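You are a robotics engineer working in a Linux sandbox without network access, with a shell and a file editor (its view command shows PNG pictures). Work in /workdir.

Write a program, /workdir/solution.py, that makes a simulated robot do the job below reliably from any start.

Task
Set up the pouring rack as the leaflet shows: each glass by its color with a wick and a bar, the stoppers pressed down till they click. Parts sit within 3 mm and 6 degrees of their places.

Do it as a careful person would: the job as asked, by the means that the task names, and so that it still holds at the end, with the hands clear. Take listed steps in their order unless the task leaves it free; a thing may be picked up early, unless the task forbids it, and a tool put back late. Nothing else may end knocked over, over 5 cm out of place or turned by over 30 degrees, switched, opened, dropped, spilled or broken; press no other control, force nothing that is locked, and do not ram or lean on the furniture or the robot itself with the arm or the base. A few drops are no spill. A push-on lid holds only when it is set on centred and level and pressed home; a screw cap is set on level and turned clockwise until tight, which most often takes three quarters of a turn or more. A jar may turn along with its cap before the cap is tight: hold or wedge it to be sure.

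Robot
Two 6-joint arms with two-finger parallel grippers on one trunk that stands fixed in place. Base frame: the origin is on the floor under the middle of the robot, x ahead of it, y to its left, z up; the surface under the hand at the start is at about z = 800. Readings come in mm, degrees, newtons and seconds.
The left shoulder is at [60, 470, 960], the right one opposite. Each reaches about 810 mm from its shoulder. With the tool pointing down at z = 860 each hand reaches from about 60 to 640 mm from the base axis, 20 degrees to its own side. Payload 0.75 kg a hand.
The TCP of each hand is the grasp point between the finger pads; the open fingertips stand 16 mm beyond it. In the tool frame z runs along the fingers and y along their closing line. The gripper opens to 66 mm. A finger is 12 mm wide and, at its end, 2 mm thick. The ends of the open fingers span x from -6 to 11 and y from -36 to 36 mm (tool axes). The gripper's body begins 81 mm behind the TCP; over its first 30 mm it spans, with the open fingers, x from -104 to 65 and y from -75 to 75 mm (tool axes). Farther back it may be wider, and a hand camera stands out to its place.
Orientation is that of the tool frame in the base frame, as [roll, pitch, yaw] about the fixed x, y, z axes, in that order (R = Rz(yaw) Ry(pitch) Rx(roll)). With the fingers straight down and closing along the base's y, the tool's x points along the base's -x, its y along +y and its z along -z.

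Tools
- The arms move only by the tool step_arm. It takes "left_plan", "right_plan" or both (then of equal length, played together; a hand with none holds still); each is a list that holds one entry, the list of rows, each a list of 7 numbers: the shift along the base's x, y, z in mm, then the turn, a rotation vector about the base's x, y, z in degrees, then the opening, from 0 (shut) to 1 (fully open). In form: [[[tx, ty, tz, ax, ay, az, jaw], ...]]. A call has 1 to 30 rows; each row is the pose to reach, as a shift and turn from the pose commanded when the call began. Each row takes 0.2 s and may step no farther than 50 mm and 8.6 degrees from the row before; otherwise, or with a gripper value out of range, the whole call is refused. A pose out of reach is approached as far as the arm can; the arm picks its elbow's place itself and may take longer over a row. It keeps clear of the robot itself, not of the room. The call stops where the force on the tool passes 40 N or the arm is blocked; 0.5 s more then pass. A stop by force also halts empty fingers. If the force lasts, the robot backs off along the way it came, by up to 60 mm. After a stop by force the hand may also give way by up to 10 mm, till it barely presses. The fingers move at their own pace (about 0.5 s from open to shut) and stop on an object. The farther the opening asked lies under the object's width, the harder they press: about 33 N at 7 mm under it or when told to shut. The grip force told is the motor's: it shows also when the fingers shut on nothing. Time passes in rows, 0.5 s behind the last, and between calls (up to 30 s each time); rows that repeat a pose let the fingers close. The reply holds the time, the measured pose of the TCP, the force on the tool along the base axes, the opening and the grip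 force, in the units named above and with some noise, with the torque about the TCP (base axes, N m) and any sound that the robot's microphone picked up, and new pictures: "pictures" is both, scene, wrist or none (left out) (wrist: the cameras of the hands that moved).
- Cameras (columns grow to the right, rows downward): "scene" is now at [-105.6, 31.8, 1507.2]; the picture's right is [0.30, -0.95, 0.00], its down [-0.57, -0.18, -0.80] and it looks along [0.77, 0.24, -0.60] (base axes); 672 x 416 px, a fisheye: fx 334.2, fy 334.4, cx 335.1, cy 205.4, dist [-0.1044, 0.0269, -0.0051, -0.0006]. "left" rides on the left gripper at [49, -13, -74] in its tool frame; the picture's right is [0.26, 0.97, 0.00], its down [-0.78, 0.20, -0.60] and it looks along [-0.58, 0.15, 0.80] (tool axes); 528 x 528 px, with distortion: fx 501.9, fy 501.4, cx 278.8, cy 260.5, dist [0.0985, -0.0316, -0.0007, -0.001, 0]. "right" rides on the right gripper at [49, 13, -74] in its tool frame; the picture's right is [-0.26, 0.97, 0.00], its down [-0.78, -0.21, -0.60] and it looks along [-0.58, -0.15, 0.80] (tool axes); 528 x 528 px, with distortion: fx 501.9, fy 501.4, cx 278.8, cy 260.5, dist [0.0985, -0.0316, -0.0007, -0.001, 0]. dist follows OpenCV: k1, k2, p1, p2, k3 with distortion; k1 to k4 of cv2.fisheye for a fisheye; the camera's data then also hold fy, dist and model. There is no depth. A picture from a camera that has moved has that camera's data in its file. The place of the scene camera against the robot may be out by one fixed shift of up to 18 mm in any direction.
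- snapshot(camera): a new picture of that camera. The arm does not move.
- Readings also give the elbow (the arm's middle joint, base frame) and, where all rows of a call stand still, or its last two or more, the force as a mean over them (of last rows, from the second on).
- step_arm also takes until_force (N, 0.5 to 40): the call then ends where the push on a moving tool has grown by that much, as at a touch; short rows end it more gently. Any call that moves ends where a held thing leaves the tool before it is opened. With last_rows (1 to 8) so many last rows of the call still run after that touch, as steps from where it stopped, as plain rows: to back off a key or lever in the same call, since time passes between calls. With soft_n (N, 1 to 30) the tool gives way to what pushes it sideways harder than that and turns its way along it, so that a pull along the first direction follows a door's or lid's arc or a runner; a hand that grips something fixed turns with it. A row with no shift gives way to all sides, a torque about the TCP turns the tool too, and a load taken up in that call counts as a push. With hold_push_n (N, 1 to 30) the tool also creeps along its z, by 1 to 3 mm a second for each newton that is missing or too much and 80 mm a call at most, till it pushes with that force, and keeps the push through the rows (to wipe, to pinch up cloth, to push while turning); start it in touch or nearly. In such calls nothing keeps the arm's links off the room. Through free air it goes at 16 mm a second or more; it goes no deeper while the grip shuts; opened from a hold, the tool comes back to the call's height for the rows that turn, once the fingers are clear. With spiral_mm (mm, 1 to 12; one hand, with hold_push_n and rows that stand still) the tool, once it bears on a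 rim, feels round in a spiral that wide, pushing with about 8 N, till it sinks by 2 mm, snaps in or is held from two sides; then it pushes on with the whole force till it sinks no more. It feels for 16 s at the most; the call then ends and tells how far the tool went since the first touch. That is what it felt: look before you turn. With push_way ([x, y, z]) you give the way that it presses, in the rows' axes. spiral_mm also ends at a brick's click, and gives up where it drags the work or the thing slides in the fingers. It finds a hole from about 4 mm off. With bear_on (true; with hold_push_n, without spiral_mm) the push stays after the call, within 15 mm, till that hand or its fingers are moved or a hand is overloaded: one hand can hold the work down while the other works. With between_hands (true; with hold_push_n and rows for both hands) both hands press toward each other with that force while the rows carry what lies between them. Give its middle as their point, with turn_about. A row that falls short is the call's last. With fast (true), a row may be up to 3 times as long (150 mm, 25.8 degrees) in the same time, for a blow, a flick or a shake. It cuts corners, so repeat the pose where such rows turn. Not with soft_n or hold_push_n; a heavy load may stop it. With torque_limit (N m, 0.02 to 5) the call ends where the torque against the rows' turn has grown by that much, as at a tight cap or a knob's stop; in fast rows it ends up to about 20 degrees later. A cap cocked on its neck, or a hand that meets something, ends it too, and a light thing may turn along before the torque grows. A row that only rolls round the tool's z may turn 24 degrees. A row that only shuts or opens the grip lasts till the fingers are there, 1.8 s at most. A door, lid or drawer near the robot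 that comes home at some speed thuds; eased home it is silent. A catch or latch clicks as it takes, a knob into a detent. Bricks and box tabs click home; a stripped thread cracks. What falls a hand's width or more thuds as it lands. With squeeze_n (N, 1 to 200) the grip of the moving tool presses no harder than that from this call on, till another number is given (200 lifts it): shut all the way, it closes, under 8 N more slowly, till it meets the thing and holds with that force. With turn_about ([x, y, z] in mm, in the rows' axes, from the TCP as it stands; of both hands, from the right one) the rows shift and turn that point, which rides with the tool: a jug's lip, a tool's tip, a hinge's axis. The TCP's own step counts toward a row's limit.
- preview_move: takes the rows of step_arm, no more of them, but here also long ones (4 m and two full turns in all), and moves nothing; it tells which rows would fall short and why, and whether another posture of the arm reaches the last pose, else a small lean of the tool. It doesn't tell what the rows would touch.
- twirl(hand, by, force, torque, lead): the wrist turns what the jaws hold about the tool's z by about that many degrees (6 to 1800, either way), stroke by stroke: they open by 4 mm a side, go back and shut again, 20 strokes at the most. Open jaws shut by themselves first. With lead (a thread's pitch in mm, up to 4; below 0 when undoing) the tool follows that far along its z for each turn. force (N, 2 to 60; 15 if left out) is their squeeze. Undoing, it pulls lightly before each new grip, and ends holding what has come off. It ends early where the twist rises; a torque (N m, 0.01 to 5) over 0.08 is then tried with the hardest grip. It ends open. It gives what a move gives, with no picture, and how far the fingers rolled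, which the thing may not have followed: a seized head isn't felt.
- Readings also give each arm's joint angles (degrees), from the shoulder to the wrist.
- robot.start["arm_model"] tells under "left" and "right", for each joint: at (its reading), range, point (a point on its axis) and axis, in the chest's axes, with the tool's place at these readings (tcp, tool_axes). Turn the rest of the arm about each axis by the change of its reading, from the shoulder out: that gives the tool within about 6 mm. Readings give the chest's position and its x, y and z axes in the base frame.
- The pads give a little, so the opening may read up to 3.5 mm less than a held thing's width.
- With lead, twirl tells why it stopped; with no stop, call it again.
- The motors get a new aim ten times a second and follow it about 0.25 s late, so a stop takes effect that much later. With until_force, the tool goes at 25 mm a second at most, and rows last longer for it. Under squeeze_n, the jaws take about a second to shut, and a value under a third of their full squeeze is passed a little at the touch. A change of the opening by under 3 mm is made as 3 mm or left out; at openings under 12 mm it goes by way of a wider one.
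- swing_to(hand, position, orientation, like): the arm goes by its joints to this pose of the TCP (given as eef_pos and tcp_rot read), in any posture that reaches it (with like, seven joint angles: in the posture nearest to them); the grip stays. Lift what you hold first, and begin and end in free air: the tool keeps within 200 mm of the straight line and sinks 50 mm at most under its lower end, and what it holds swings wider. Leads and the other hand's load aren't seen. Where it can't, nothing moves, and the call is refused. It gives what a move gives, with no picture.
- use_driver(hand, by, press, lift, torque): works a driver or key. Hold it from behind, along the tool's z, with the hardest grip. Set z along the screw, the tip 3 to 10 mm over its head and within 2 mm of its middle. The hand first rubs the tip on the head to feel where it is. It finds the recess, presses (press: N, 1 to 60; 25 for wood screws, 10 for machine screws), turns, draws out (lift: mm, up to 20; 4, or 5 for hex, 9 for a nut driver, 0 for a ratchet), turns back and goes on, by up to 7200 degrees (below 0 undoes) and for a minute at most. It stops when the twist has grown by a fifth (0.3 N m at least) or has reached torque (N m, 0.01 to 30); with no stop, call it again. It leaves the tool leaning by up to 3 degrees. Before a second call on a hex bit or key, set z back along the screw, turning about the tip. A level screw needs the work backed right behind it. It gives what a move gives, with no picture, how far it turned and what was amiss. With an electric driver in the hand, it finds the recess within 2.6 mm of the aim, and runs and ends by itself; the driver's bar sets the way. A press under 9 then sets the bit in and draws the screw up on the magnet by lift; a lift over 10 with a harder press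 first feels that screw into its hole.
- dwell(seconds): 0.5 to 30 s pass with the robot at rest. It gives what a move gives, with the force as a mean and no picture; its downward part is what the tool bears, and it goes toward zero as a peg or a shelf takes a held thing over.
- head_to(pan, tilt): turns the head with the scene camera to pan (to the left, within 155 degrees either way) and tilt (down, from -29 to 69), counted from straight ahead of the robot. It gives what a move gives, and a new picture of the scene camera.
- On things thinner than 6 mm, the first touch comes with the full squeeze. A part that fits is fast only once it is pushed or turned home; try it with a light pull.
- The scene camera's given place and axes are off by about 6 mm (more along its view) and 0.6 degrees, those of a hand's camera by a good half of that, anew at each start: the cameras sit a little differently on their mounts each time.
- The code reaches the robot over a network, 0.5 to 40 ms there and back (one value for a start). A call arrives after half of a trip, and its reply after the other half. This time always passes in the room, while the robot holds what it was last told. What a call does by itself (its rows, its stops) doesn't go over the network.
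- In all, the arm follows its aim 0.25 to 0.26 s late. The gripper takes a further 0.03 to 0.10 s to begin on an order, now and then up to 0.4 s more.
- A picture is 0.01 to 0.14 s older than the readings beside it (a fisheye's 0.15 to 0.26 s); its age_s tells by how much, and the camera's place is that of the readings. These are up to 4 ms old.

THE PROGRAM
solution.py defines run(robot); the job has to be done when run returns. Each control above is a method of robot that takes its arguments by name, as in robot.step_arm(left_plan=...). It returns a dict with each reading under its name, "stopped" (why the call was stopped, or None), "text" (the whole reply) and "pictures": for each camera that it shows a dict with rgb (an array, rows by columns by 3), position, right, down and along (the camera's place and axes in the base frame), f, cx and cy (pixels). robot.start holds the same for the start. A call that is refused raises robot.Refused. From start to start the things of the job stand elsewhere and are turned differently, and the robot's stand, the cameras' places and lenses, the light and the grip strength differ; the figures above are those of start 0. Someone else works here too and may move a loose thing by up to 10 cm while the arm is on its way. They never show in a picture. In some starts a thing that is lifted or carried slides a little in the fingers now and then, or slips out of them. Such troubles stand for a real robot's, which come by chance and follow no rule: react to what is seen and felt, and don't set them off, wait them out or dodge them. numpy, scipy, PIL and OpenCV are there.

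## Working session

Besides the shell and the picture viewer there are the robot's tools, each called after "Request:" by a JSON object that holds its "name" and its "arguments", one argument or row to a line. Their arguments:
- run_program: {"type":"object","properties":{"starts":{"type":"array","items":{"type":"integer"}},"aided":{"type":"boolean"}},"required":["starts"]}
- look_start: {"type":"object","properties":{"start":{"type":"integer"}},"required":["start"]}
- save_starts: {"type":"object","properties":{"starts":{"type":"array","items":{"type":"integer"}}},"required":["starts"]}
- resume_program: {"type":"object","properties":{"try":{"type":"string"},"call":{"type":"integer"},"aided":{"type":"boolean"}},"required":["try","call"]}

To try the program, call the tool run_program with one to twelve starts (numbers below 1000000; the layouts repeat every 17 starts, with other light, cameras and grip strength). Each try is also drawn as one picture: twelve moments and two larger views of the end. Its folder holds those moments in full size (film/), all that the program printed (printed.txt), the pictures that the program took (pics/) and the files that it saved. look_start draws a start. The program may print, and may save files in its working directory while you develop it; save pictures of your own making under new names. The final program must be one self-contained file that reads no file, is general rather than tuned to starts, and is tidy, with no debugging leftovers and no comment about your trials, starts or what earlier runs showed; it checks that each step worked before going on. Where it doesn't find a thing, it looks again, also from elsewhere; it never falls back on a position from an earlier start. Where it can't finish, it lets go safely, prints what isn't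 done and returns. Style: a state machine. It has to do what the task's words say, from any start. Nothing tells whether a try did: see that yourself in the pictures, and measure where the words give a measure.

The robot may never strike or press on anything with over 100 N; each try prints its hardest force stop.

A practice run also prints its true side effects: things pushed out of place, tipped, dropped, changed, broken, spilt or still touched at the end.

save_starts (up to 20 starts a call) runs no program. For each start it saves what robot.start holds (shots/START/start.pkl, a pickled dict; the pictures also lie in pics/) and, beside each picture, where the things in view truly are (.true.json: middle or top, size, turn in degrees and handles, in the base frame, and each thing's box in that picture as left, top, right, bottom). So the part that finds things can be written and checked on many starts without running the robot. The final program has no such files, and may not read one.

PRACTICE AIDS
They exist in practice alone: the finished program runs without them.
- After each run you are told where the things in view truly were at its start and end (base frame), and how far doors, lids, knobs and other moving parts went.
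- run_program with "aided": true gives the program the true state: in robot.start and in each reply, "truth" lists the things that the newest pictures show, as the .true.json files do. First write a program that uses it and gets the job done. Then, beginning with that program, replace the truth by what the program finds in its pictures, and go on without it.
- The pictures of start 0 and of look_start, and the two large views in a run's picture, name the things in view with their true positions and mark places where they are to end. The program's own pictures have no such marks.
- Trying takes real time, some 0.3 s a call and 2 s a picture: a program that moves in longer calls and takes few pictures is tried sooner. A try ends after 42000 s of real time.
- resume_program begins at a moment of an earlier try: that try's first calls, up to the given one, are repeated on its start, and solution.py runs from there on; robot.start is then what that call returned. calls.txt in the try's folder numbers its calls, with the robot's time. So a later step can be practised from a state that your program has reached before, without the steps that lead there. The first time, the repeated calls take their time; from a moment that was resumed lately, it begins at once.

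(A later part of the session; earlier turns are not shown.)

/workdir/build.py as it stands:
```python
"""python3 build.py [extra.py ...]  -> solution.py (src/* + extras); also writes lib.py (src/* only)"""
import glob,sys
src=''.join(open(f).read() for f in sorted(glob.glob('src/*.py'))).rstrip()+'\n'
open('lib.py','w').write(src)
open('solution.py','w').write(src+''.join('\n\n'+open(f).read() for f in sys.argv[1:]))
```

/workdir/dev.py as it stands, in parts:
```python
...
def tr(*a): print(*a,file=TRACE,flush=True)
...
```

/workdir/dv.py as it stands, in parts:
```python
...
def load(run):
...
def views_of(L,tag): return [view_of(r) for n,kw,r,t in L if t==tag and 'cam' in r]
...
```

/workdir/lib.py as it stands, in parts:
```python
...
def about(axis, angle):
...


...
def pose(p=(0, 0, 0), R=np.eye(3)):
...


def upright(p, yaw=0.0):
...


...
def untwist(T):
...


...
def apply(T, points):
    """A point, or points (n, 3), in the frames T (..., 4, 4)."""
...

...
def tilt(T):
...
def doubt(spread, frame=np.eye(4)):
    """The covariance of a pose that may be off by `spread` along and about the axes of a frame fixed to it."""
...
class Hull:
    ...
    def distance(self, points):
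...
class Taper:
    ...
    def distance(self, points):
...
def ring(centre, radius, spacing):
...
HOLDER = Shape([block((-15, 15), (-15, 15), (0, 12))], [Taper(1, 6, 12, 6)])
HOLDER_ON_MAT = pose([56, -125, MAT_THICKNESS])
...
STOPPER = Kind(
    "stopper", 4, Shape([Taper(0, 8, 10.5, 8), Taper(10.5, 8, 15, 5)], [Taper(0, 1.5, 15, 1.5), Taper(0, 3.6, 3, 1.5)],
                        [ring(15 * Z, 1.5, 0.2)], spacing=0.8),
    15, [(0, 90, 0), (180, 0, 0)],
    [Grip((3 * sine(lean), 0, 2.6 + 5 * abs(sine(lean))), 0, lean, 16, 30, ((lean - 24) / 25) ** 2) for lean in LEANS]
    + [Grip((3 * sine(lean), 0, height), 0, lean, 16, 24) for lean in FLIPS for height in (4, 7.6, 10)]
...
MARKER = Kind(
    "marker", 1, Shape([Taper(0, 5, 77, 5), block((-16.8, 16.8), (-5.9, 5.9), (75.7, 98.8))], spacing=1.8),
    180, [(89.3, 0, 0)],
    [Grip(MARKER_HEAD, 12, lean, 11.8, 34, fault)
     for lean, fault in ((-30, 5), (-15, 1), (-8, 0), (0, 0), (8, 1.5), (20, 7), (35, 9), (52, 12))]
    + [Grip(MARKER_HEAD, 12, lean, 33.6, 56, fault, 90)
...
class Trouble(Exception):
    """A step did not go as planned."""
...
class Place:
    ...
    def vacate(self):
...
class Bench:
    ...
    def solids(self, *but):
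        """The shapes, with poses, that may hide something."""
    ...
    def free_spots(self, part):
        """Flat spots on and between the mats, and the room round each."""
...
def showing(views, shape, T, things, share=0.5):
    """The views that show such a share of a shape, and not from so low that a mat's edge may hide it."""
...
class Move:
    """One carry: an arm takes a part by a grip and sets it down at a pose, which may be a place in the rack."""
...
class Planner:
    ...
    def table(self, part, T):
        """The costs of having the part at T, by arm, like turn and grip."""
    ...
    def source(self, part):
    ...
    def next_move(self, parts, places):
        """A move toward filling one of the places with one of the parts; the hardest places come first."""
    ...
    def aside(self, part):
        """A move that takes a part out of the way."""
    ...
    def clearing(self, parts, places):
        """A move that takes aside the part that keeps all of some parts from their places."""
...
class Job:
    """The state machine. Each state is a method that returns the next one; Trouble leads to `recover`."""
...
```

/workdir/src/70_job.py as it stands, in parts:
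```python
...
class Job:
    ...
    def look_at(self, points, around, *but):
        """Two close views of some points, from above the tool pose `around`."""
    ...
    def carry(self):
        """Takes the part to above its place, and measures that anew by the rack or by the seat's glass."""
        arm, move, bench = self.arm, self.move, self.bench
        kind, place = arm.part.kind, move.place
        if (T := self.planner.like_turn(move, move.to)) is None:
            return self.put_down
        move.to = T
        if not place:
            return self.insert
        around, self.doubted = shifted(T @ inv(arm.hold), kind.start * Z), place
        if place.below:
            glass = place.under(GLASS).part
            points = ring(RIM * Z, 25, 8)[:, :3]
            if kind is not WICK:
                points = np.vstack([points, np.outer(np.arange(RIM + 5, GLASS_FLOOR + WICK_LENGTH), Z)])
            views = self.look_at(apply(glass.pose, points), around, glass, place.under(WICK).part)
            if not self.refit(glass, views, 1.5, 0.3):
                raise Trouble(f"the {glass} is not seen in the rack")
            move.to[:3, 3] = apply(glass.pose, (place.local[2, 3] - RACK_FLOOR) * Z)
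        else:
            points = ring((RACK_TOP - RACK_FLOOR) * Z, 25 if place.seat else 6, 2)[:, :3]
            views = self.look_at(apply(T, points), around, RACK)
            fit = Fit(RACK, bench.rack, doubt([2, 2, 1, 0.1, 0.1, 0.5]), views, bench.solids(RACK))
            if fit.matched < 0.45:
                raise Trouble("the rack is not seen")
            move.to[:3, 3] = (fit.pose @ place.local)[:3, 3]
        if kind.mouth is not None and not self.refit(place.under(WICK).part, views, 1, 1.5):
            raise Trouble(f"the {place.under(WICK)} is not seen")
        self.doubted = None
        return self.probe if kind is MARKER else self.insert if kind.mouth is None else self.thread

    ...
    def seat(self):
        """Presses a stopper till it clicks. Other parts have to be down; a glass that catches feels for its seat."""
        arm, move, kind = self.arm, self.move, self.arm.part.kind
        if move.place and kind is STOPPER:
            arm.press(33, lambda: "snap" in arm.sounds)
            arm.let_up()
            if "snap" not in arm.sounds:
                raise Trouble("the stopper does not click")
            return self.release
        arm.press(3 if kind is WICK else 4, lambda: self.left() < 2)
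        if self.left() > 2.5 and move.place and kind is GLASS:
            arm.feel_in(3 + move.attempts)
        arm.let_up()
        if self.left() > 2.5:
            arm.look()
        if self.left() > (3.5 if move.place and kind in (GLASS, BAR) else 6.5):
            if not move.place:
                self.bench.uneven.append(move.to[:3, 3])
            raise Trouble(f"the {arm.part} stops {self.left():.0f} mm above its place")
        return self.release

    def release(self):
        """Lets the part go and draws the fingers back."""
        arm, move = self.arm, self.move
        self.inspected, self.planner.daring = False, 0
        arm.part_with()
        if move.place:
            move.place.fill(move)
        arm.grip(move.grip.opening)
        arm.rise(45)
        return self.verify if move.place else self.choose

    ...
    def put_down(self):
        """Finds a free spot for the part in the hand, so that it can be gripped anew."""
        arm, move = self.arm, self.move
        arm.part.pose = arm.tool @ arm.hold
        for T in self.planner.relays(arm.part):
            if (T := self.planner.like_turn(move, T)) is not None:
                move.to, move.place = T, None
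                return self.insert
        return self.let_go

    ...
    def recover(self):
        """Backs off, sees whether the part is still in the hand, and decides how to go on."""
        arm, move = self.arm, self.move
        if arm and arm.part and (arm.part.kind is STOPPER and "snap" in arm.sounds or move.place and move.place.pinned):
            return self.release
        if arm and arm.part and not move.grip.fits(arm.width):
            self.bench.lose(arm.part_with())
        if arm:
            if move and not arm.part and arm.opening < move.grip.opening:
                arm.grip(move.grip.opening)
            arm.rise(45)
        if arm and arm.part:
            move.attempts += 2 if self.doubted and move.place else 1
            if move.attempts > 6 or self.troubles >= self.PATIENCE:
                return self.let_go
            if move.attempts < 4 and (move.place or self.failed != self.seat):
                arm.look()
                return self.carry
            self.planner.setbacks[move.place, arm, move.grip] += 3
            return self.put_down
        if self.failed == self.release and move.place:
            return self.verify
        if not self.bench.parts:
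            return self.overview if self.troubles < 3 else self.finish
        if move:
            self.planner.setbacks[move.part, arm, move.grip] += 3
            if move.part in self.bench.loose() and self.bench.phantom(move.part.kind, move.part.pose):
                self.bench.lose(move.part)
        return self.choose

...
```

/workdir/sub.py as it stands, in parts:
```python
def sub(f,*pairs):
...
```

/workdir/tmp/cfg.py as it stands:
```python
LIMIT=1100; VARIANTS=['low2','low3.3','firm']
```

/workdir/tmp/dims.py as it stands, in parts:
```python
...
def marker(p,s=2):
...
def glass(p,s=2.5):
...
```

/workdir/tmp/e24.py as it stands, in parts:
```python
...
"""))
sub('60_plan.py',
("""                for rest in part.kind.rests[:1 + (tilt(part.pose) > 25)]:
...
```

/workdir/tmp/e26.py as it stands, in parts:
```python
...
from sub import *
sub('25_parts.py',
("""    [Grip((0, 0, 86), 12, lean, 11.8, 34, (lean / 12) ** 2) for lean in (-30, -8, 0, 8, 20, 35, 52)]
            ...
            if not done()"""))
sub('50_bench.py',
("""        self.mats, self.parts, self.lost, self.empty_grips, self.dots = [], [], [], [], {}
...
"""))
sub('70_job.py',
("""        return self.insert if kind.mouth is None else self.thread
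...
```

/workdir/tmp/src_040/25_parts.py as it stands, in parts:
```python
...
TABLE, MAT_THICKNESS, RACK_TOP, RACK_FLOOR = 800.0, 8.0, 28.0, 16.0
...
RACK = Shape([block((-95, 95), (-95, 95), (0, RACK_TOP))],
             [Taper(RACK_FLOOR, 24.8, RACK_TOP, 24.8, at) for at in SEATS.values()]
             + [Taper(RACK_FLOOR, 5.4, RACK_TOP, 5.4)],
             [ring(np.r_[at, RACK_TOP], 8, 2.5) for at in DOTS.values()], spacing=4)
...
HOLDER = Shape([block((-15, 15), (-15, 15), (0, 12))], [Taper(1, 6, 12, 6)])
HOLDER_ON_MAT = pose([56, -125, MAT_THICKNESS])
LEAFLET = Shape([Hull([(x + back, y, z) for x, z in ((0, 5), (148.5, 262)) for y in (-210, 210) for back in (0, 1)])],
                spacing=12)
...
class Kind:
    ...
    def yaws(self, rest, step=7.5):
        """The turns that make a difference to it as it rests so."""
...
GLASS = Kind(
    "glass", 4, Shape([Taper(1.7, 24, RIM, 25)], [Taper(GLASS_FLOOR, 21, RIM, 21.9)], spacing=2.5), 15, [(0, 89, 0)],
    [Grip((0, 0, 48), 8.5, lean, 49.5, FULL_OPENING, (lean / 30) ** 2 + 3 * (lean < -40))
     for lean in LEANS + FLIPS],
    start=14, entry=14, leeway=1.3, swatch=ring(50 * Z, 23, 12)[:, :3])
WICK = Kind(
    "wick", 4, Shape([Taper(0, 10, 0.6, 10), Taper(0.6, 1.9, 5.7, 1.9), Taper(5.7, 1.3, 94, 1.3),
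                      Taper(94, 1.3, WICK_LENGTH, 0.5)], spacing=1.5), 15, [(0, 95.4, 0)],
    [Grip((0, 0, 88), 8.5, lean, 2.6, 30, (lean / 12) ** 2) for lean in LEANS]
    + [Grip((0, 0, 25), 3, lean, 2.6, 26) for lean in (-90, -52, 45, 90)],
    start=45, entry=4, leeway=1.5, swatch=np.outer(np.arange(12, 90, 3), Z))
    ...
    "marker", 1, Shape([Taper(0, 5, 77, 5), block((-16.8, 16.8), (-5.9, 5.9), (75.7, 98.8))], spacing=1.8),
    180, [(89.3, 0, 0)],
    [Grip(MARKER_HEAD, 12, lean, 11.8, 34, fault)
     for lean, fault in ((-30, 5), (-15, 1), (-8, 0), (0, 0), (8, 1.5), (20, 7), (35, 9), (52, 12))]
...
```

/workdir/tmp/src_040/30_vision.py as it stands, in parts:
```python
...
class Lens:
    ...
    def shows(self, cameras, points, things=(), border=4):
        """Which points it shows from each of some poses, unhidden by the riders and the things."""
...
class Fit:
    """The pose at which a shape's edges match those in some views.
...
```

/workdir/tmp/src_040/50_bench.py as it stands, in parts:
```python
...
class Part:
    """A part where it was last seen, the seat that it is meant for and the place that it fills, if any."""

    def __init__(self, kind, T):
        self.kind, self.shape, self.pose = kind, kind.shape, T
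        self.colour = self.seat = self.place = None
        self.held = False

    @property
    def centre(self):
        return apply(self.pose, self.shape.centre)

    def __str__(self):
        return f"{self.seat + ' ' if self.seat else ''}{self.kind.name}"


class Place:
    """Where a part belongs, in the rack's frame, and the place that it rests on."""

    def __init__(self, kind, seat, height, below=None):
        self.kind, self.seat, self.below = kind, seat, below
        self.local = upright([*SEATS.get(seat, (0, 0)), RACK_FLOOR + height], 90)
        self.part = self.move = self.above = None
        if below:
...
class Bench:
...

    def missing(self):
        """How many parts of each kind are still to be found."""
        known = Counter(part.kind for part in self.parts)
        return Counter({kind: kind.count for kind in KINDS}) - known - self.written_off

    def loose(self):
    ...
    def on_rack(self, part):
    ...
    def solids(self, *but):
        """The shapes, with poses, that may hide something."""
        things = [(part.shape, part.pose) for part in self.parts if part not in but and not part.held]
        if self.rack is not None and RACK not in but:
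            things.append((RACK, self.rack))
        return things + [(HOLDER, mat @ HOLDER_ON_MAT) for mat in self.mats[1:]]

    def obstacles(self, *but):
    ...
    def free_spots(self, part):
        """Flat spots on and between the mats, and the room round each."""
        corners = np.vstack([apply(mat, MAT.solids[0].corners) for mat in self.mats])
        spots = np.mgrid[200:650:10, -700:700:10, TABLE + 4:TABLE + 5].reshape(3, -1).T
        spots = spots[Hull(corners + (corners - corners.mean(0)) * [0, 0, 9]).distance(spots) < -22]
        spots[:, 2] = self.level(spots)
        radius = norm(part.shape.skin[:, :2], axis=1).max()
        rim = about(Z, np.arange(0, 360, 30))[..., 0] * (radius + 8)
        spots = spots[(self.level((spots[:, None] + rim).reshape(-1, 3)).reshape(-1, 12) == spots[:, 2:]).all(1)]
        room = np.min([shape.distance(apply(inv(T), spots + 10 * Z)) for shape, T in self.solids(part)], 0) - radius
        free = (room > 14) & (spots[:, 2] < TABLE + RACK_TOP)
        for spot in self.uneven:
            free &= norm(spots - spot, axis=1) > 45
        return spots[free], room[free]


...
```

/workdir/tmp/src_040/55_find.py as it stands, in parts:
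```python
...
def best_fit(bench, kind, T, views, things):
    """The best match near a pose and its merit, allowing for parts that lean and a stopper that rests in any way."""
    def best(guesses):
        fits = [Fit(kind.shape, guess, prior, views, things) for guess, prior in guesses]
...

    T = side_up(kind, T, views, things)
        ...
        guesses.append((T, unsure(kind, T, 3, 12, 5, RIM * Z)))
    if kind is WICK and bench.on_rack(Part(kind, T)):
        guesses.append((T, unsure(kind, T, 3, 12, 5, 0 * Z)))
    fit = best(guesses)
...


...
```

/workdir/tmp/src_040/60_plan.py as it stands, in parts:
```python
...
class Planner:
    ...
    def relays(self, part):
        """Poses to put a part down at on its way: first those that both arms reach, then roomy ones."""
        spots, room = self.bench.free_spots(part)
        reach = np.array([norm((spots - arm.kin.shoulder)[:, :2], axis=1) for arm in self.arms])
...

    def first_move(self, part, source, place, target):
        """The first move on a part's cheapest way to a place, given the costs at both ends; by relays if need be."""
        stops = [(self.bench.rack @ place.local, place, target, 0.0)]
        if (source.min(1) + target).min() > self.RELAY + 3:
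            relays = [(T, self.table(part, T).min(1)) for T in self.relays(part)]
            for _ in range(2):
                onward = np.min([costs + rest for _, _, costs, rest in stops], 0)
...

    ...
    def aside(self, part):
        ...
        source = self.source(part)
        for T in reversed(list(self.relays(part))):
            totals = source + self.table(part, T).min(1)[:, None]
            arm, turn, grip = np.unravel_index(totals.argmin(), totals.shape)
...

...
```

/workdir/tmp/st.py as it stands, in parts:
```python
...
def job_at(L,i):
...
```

```bash
cd /workdir/tmp && export OMP_NUM_THREADS=1 OPENBLAS_NUM_THREADS=1 && cat > hol.py <<'E'
from st import *
for run in sys.argv[1:]:
    L=load(run); J=job_at(L,len(L)-1); b=J.bench; H=b.mats[1]@HOLDER_ON_MAT
    V=[v for v in views_of(L,'survey') if v.shows(apply(H,HOLDER.skin)).mean()>0.9] if hasattr(View,'shows') else views_of(L,'survey')
    f=Fit(HOLDER,H,doubt([3,3,1,.1,.1,1]),V)
    print(run,H[:3,3].round(),len(V),'%.2f'%f.matched,untwist(inv(H)@f.pose).round(1))
E
grep -n "def views_of" -A8 ../dv.py; grep -n "def showing" -A6 ../src/*.py; grep -n "class Fit" -A62 ../src/30_vision.py
```

```text
49:def views_of(L,tag): return [view_of(r) for n,kw,r,t in L if t==tag and 'cam' in r]
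50-def wrap(angle, period=360.0): return (angle + period / 2) % period - period / 2
../src/55_find.py:36:def showing(views, shape, T, things, share=0.5):
../src/55_find.py-37-    """The views that show such a share of a shape, and not from so low that a mat's edge may hide it."""
../src/55_find.py-38-    return [view for view in views if unit(view.pose[:3, 3] - T[:3, 3])[2] > 0.25
../src/55_find.py-39-            and view.shows(view.pose, apply(T, shape.skin[::3]), things).mean() > share]
../src/55_find.py-40-
../src/55_find.py-41-
../src/55_find.py-42-def colour(views, points, things):
103:class Fit:
104-    """The pose at which a shape's edges match those in some views.
105-
106-    `prior` is the covariance of the guess. `matched` is the share of the visible edges that were
107-    found, `worst` that share in the view where it is least. Neighbouring points of an edge err
108-    alike, so they count as no more than so many `clues`.
109-    """
110-
111-    def __init__(self, shape, guess, prior, views, things=(), clues=np.inf):
112-        self.shape, self.pose, self.guess, self.views, self.clues = shape, guess, guess, views, clues
113-        self.covariance, self.firmness, self.found = prior, inv(prior), []
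114-        self.matched = self.worst = 0.0
115-        for stage in (self.search, self.refine):
116-            self.edges = [view.outline(shape, self.pose, things) for view in views]
117-            if sum(map(len, self.edges)) < 10:
118-                return
119-            stage()
120-
121-    def profiles(self, offsets, every=1):
122-        pairs = [view.profiles(edges[::every], self.pose, offsets)
123-                 for view, edges in zip(self.views, self.edges) if len(edges)]
124-        return (np.vstack(column) for column in zip(*pairs))
125-
126-    def search(self):
127-        """Narrows a cloud of candidate poses down on the best match."""
128-        draws = np.random.default_rng(0).normal(size=(3000, 6))
129-        cloud, offsets = self.covariance * 1.7, np.arange(-50.0, 51)
130-        for _ in range(6):
131-            contrast, slopes = self.profiles(offsets, sum(map(len, self.edges)) // 200 + 1)
132-            trials = draws @ np.linalg.cholesky(cloud).T
133-            shifts = trials @ slopes.T
134-            blur = np.clip(shifts.std() / 6, 0.7, 4)
135-            reward = cv2.GaussianBlur(contrast ** 2 / (1 + contrast ** 2), (0, 1), blur)
136-            scores = reward[np.arange(len(reward)), np.clip(np.rint(shifts) + 50, 0, 100).astype(int)].mean(1)
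137-            strayed = untwist(inv(self.guess) @ self.pose) + trials
138-            best = trials[np.argsort(np.log(scores + 1e-6) - 0.008 * (strayed @ self.firmness * strayed).sum(1))[-30:]]
139-            self.pose = self.pose @ twist(best[-8:].mean(0))
140-            cloud = np.cov(best.T) + 0.1 * cloud
141-
142-    def refine(self):
143-        """Moves each edge onto the nearest peak of contrast, discounting those that disagree with the rest."""
144-        offsets = np.arange(-5, 5.1, 0.5)
145-        inner = offsets[1:-1]
146-        for window in (2.5, 2.0, 1.5, 1.5):
147-            contrast, slopes = self.profiles(offsets)
148-            before, peak, after = contrast[:, :-2], contrast[:, 1:-1], contrast[:, 2:]
149-            weighted = np.sqrt(peak) * (peak >= np.maximum(before, after)) * np.exp(-0.5 * (inner / window) ** 2)
150-            pick = np.arange(len(peak)), weighted.argmax(1)
151-            before, peak, after = before[pick], peak[pick], after[pick]
152-            found = inner[pick[1]] + 0.25 * np.clip((before - after) / (before - 2 * peak + after - 1e-6), -1, 1)
153-            trust = peak ** 2 / (1 + peak ** 2) * (weighted[pick] > 0)
154-            strayed, step = untwist(inv(self.guess) @ self.pose), np.zeros(6)
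155-            for _ in range(5):
156-                misses = found - slopes @ step
157-                weights = trust * min(1, self.clues / len(trust)) / (1 + (misses / (0.4 * window)) ** 2) ** 2
158-                self.covariance = inv(slopes.T * weights @ slopes + self.firmness)
159-                step = self.covariance @ (slopes.T @ (weights * found) - self.firmness @ strayed)
160-            self.pose = self.pose @ twist(step)
161-        hits = (abs(misses) < 1.2) & (trust > 0.35)
162-        by_view = np.split(hits, np.cumsum([len(edges) for edges in self.edges]))
163-        self.matched, self.worst = hits.mean(), min(some.mean() for some in by_view if len(some) > 4)
164-        self.found = [edges[some] for edges, some in zip(self.edges, by_view)]
165-
```

```bash
cd /workdir/tmp && export OMP_NUM_THREADS=1 OPENBLAS_NUM_THREADS=1 && cat > hol.py <<'E'
from st import *
for run in sys.argv[1:]:
    L=load(run); J=job_at(L,200); b=J.bench; H=b.mats[1]@HOLDER_ON_MAT
    th=[t for t in b.solids() if t[0] is not HOLDER]
    V=showing(views_of(L,'survey'),HOLDER,H,th,0.7)
    f=Fit(HOLDER,H,doubt([3,3,1,.1,.1,1]),V,th)
    near=min(p.shape.distance(apply(inv(p.pose),apply(H,np.array([[0,0,14.]]))))[0] for p in b.parts)
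    T=H@pose(Z); m=[p for p in b.parts if p.kind is MARKER][0]; b.parts=[p for p in b.parts if p.kind in (STOPPER,MARKER)]
    print(run,H[:3,3].round(),len(V),'%.2f'%f.matched,untwist(inv(H)@f.pose).round(1),'near %.0f'%near,'cost',[round(J.planner.table(m,T@upright(np.zeros(3),y))[1].min(),1) for y in (0,45,90,135)])
E
python3 hol.py $(cd ../runs; ls -d 037_* 039_start8[0-4])
```

```text
037_start68 [ 491. -385.  807.] 6 0.88 [-1.  -0.4  0.3 -0.  -0.  -0.1] near 25 cost [np.float64(inf), np.float64(inf), np.float64(inf), np.float64(inf)]
037_start69 [ 423. -498.  808.] 6 0.90 [-0.7 -0.3  0.8  0.  -0.   0.1] near 34 cost [np.float64(inf), np.float64(inf), np.float64(inf), np.float64(inf)]
037_start70 [ 438. -395.  808.] 5 0.88 [-0.9 -0.5 -0.6  0.  -0.  -0.2] near 21 cost [np.float64(inf), np.float64(inf), np.float64(inf), np.float64(inf)]
037_start71 [ 459. -391.  808.] 5 0.87 [-0.9 -0.4  0.4 -0.  -0.  -0. ] near 41 cost [np.float64(inf), np.float64(inf), np.float64(inf), np.float64(inf)]
037_start72 [ 505. -540.  807.] 6 0.81 [-0.3 -0.4 -0.3  0.  -0.   0.3] near 62 cost [np.float64(inf), np.float64(inf), np.float64(inf), np.float64(inf)]
037_start73 [ 490. -417.  807.] 8 0.89 [-0.8 -0.4  0.9  0.  -0.  -0.1] near 44 cost [np.float64(inf), np.float64(inf), np.float64(inf), np.float64(inf)]
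037_start74 [ 474. -501.  807.] 4 0.91 [-0.7 -0.3  0.6 -0.  -0.  -0.1] near 72 cost [np.float64(inf), np.float64(inf), np.float64(inf), np.float64(inf)]
037_start75 [ 501. -551.  807.] 5 0.92 [-0.8 -0.3  0.7 -0.   0.   0.1] near 48 cost [np.float64(inf), np.float64(inf), np.float64(inf), np.float64(inf)]
037_start76 [ 437. -449.  808.] 5 0.81 [-0.8 -0.4  0.2  0.  -0.  -0.1] near 35 cost [np.float64(inf), np.float64(inf), np.float64(inf), np.float64(inf)]
037_start77 [ 478. -506.  807.] 4 0.81 [-1.  -0.1 -0.   0.  -0.   0.1] near 50 cost [np.float64(inf), np.float64(inf), np.float64(inf), np.float64(inf)]
037_start78 [ 501. -441.  808.] 5 0.82 [-0.7 -0.3  0.3  0.   0.   0. ] near 75 cost [np.float64(inf), np.float64(inf), np.float64(inf), np.float64(inf)]
037_start79 [ 509. -436.  807.] 6 0.93 [-0.9 -0.1  0.2  0.  -0.   0.1] near 64 cost [np.float64(inf), np.float64(inf), np.float64(inf), np.float64(inf)]
039_start80 [ 512. -444.  807.] 5 0.85 [-0.7 -0.5  0.7  0.  -0.  -0.2] near 29 cost [np.float64(inf), np.float64(inf), np.float64(inf), np.float64(inf)]
039_start81 [ 446. -448.  807.] 5 0.84 [-1.1 -0.6  1.   0.  -0.  -0. ] near 34 cost [np.float64(inf), np.float64(inf), np.float64(inf), np.float64(inf)]
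039_start82 [ 482. -441.  807.] 7 0.87 [-0.8 -0.4  0.5  0.   0.   0.1] near 22 cost [np.float64(inf), np.float64(inf), np.float64(inf), np.float64(inf)]
039_start83 [ 475. -438.  807.] 4 0.92 [-0.9 -0.3  0.6  0.  -0.   0.2] near 62 cost [np.float64(inf), np.float64(inf), np.float64(inf), np.float64(inf)]
039_start84 [ 420. -498.  807.] 6 0.89 [-0.6 -0.3  0.3  0.  -0.   0. ] near 63 cost [np.float64(inf), np.float64(inf), np.float64(inf), np.float64(inf)]
```

```bash
cd /workdir && python3 - <<'E'
from sub import *
sub('25_parts.py',
("""HOLDER_ON_MAT = pose([56, -125, MAT_THICKNESS])
""","""HOLDER_ON_MAT, IN_HOLDER = pose([55.2, -125.3, MAT_THICKNESS]), pose(Z)
"""),
("""    180, [(89.3, 0, 0)],
""","""    180, [(89.3, 0, 0), (0, 81, 0)],
"""))
sub('50_bench.py',
("""    def missing(self):
""","""    @property
    def holder(self):
        \"\"\"The block on the right mat that has a hole for the marker.\"\"\"
        return self.mats[1] @ HOLDER_ON_MAT

    def in_holder(self, T):
        return norm((T - self.holder)[:2, 3]) < 6

    def holder_free(self):
        above = self.holder[None, :3, 3] + 20 * Z
        return not any(map(self.in_holder, self.uneven)) and all(
            part.kind is MARKER or part.shape.distance(apply(inv(part.pose), above))[0] > 12 for part in self.loose())

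    def missing(self):
"""),
("""        return things + [(HOLDER, mat @ HOLDER_ON_MAT) for mat in self.mats[1:]]
""","""        return things + [(HOLDER, self.holder)] if self.mats and HOLDER not in but else things
"""),
("""        for spot in self.uneven:
            free &= norm(spots - spot, axis=1) > 45
""","""        for T in self.uneven:
            free &= norm(spots - T[:3, 3], axis=1) > 45
"""))
sub('55_find.py',
("""    if kind is WICK and bench.on_rack(Part(kind, T)):
""","""    if kind is WICK and bench.on_rack(Part(kind, T)) or kind is MARKER and bench.in_holder(T):
"""))
sub('60_plan.py',
("""        \"\"\"Poses to put a part down at on its way: first those that both arms reach, then roomy ones.\"\"\"
""","""        \"\"\"Poses to put a part down at on its way: the marker's holder, spots that both arms reach, roomy ones.\"\"\"
        if part.kind is MARKER and self.bench.holder_free():
            yield from self.bench.holder @ IN_HOLDER @ upright(np.zeros(3), MARKER.yaws(np.eye(4), 45))
"""),
("""    def first_move(self, part, source, place, target):
""","""    def hazard(self, part, T):
        \"\"\"What speaks against leaving a part at T: on a flat top the marker may tip as it is let go.\"\"\"
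        return 6 * (part.kind is MARKER and tilt(T) < 25 and not self.bench.in_holder(T))

    def first_move(self, part, source, place, target):
"""),
("""            relays = [(T, self.table(part, T).min(1)) for T in self.relays(part)]
""","""            relays = [(T, self.table(part, T).min(1) + self.hazard(part, T)) for T in self.relays(part)]
"""),
("""        for T in reversed(list(self.relays(part))):
""","""        for T in sorted(reversed(list(self.relays(part))), key=lambda T: self.hazard(part, T)):
"""))
sub('70_job.py',
("""        \"\"\"Takes the part to above its place, and measures that anew by the rack or by the seat's glass.\"\"\"
""","""        \"\"\"Takes the part to above its place, and measures that anew by the seat's glass, the rack or the holder.\"\"\"
"""),
("""        if not place:
            return self.insert
""","""        if not place and not bench.in_holder(T):
            return self.insert
"""),
("""        if place.below:
            glass""","""        if place and place.below:
            glass"""),
("""            points = ring((RACK_TOP - RACK_FLOOR) * Z, 25 if place.seat else 6, 2)[:, :3]
            views = self.look_at(apply(T, points), around, RACK)
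            fit = Fit(RACK, bench.rack, doubt([2, 2, 1, 0.1, 0.1, 0.5]), views, bench.solids(RACK))
            if fit.matched < 0.45:
                raise Trouble("the rack is not seen")
            move.to[:3, 3] = (fit.pose @ place.local)[:3, 3]
""","""            host, where, local = (RACK, bench.rack, place.local) if place else (HOLDER, bench.holder, IN_HOLDER)
            points = ring((RACK_TOP - RACK_FLOOR) * Z, 25 if kind is GLASS else 6, 2)[:, :3]
            views = self.look_at(apply(T, points), around, host)
            fit = Fit(host, where, doubt([2, 2, 1, 0.1, 0.1, 0.5]), views, bench.solids(host))
            if fit.matched < 0.45:
                raise Trouble(f"the hole for the {arm.part} is not seen")
            move.to[:3, 3] = (fit.pose @ local)[:3, 3]
"""),
("""            if not move.place:
                self.bench.uneven.append(move.to[:3, 3])
""",""),
("""                move.to, move.place = T, None
                return self.insert
""","""                move.to, move.place = T, None
                return self.carry
"""),
("""            self.planner.setbacks[move.place, arm, move.grip] += 3
""","""            if move.place:
                self.planner.setbacks[move.place, arm, move.grip] += 3
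            else:
                self.bench.uneven.append(move.to)
"""))
E
python3 build.py; cd tmp; sed -i 's/b.parts=\[p for p in b.parts if p.kind in (STOPPER,MARKER)\]/b.parts=[p for p in b.parts if p.kind in (STOPPER,MARKER)]; b.written_off+=b.missing()/; s/round(J.planner/float(round(J.planner/; s/min(),1) for/min(),1)) for/' hol.py;  export OMP_NUM_THREADS=1 OPENBLAS_NUM_THREADS=1; python3 hol.py $(cd ../runs; ls -d 037_* 039_start8[0-4])
```

```text
037_start68 [ 490. -385.  807.] 6 0.88 [-0.2 -0.1  0.3 -0.  -0.  -0.1] near 25 cost [0.2, 0.1, 0.2, 0.1]
037_start69 [ 422. -498.  808.] 6 0.90 [ 0.1 -0.   0.8  0.  -0.   0.1] near 33 cost [0.1, 0.1, 0.1, 0.2]
037_start70 [ 437. -395.  808.] 5 0.88 [-0.1 -0.2 -0.6  0.  -0.  -0.2] near 21 cost [0.1, 0.1, 0.1, 0.1]
037_start71 [ 459. -391.  808.] 5 0.87 [-0.1 -0.1  0.4 -0.  -0.  -0. ] near 41 cost [0.2, 0.1, 0.2, 0.1]
037_start72 [ 504. -541.  807.] 6 0.81 [ 0.5 -0.1 -0.3  0.  -0.   0.3] near 62 cost [0.1, 0.1, 0.1, 0.2]
037_start73 [ 490. -417.  807.] 8 0.89 [-0.  -0.1  0.9  0.  -0.  -0.1] near 45 cost [0.2, 0.1, 0.2, 0.1]
037_start74 [ 473. -501.  807.] 4 0.91 [ 0.1 -0.   0.6 -0.  -0.  -0.1] near 71 cost [0.1, 0.1, 0.2, 0.1]
037_start75 [ 500. -552.  807.] 6 0.91 [-0.1 -0.   0.7 -0.  -0.   0.1] near 49 cost [0.1, 0.1, 0.1, 0.1]
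037_start76 [ 436. -450.  808.] 5 0.81 [-0.  -0.1  0.2  0.  -0.  -0.1] near 36 cost [0.1, 0.1, 0.1, 0.1]
037_start77 [ 477. -506.  807.] 4 0.81 [-0.2  0.2 -0.   0.  -0.   0.1] near 50 cost [0.1, 0.1, 0.2, 0.1]
037_start78 [ 500. -441.  808.] 5 0.82 [ 0.1 -0.   0.3  0.   0.   0. ] near 76 cost [0.2, 0.1, 0.2, 0.1]
037_start79 [ 509. -437.  807.] 6 0.93 [-0.1  0.2  0.2  0.  -0.   0. ] near 64 cost [0.1, 0.1, 0.2, 0.1]
039_start80 [ 512. -444.  807.] 5 0.85 [ 0.1 -0.2  0.7  0.  -0.  -0.2] near 29 cost [0.2, 0.1, 0.2, 0.1]
039_start81 [ 445. -448.  807.] 5 0.84 [-0.3 -0.3  1.   0.  -0.  -0. ] near 35 cost [0.1, 0.1, 0.1, 0.1]
039_start82 [ 482. -442.  807.] 7 0.87 [-0.  -0.1  0.5  0.   0.   0.1] near 22 cost [0.2, 0.1, 0.2, 0.1]
039_start83 [ 474. -438.  807.] 4 0.92 [-0.1 -0.   0.6  0.  -0.   0.2] near 62 cost [0.2, 0.1, 0.2, 0.1]
039_start84 [ 419. -498.  807.] 6 0.89 [ 0.2 -0.   0.3  0.  -0.   0.1] near 63 cost [0.1, 0.1, 0.1, 0.2]
```

```bash
cd /workdir; cat > exp_hold.py <<'E'
# dev: the marker goes between the holder and the rack, and is now and then tipped over
RNG=np.random.default_rng(); CYC=[0]; Job.TIME_LIMIT=9000; _print=print
def print(*a): tr('PRINT',*a) if not str(a[0]).startswith(('calls','EXC')) else _print(*a)
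def mk(): return ([(x['centre'],x['tilt']) for x in JOB.robot.log[-1][2].get('truth',[]) if 'marker' in x['name']] or [None])[0]
def choose(self):
    b,pl=self.bench,self.planner; self.move=None; self.troubles=0; self.robot.tag='choose'; place=self.steps[-1][0]
    if len(self.robot.log)>LIMIT: return None
    if b.missing()[MARKER]: return self.search
    b.lost.clear(); done=bool(place.part); place.vacate(); ms=[p for p in b.loose() if p.kind is MARKER]
    if not ms: return None
    m=ms[0]; where='rack' if b.on_rack(m) and tilt(m.pose)<25 else 'holder' if b.in_holder(m.pose) else 'lying' if tilt(m.pose)>25 else 'flat'
    tr('AT',where,len(self.robot.log),'done' if done else '','tilt %.0f'%tilt(m.pose),mk())
    if where in('holder','lying'):
        for daring in range(4):
            pl.daring=daring; self.move=self.move or pl.next_move([m],[place])
        pl.daring=0
        self.move=self.move or pl.clearing([m],[place])
    else:
        pl.setbacks.clear(); CYC[0]+=done
        for a in self.arms:
            for g in MARKER.grips: pl.setbacks[m,a,g]=RNG.uniform(0,1.5)+20*(a.side=='left')
        if done and CYC[0]%3==0:
            S=pl.source(m); spots,room=b.free_spots(m); ok=np.flatnonzero((spots[:,0]>b.mats[1][0,3]-10)&(spots[:,1]<b.mats[1][1,3]+90)&(room>28))
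            for k in RNG.permutation(ok)[:30]:
                T=pose(spots[k],about(Z,RNG.uniform(0,360))@about(X,7)@about(Z,RNG.uniform(0,360))); tot=S+pl.table(m,T).min(1)[:,None]
                if tot.min()<5:
                    a,t,g=np.unravel_index(tot.argmin(),tot.shape); self.move=Move(self.arms[a],m,MARKER.grips[g],MARKER.turns[t],T,None); tr('TOPPLE'); break
        self.move=self.move or pl.aside(m); pl.setbacks.clear()
    if not self.move: tr('NO MOVE')
    return self.locate if self.move else None
choose.__name__='choose'; Job.choose=choose
E
echo "LIMIT=900" > tmp/cfg.py; python3 build.py rec.py dev.py tmp/cfg.py exp_hold.py
```

```text
(no output)
```

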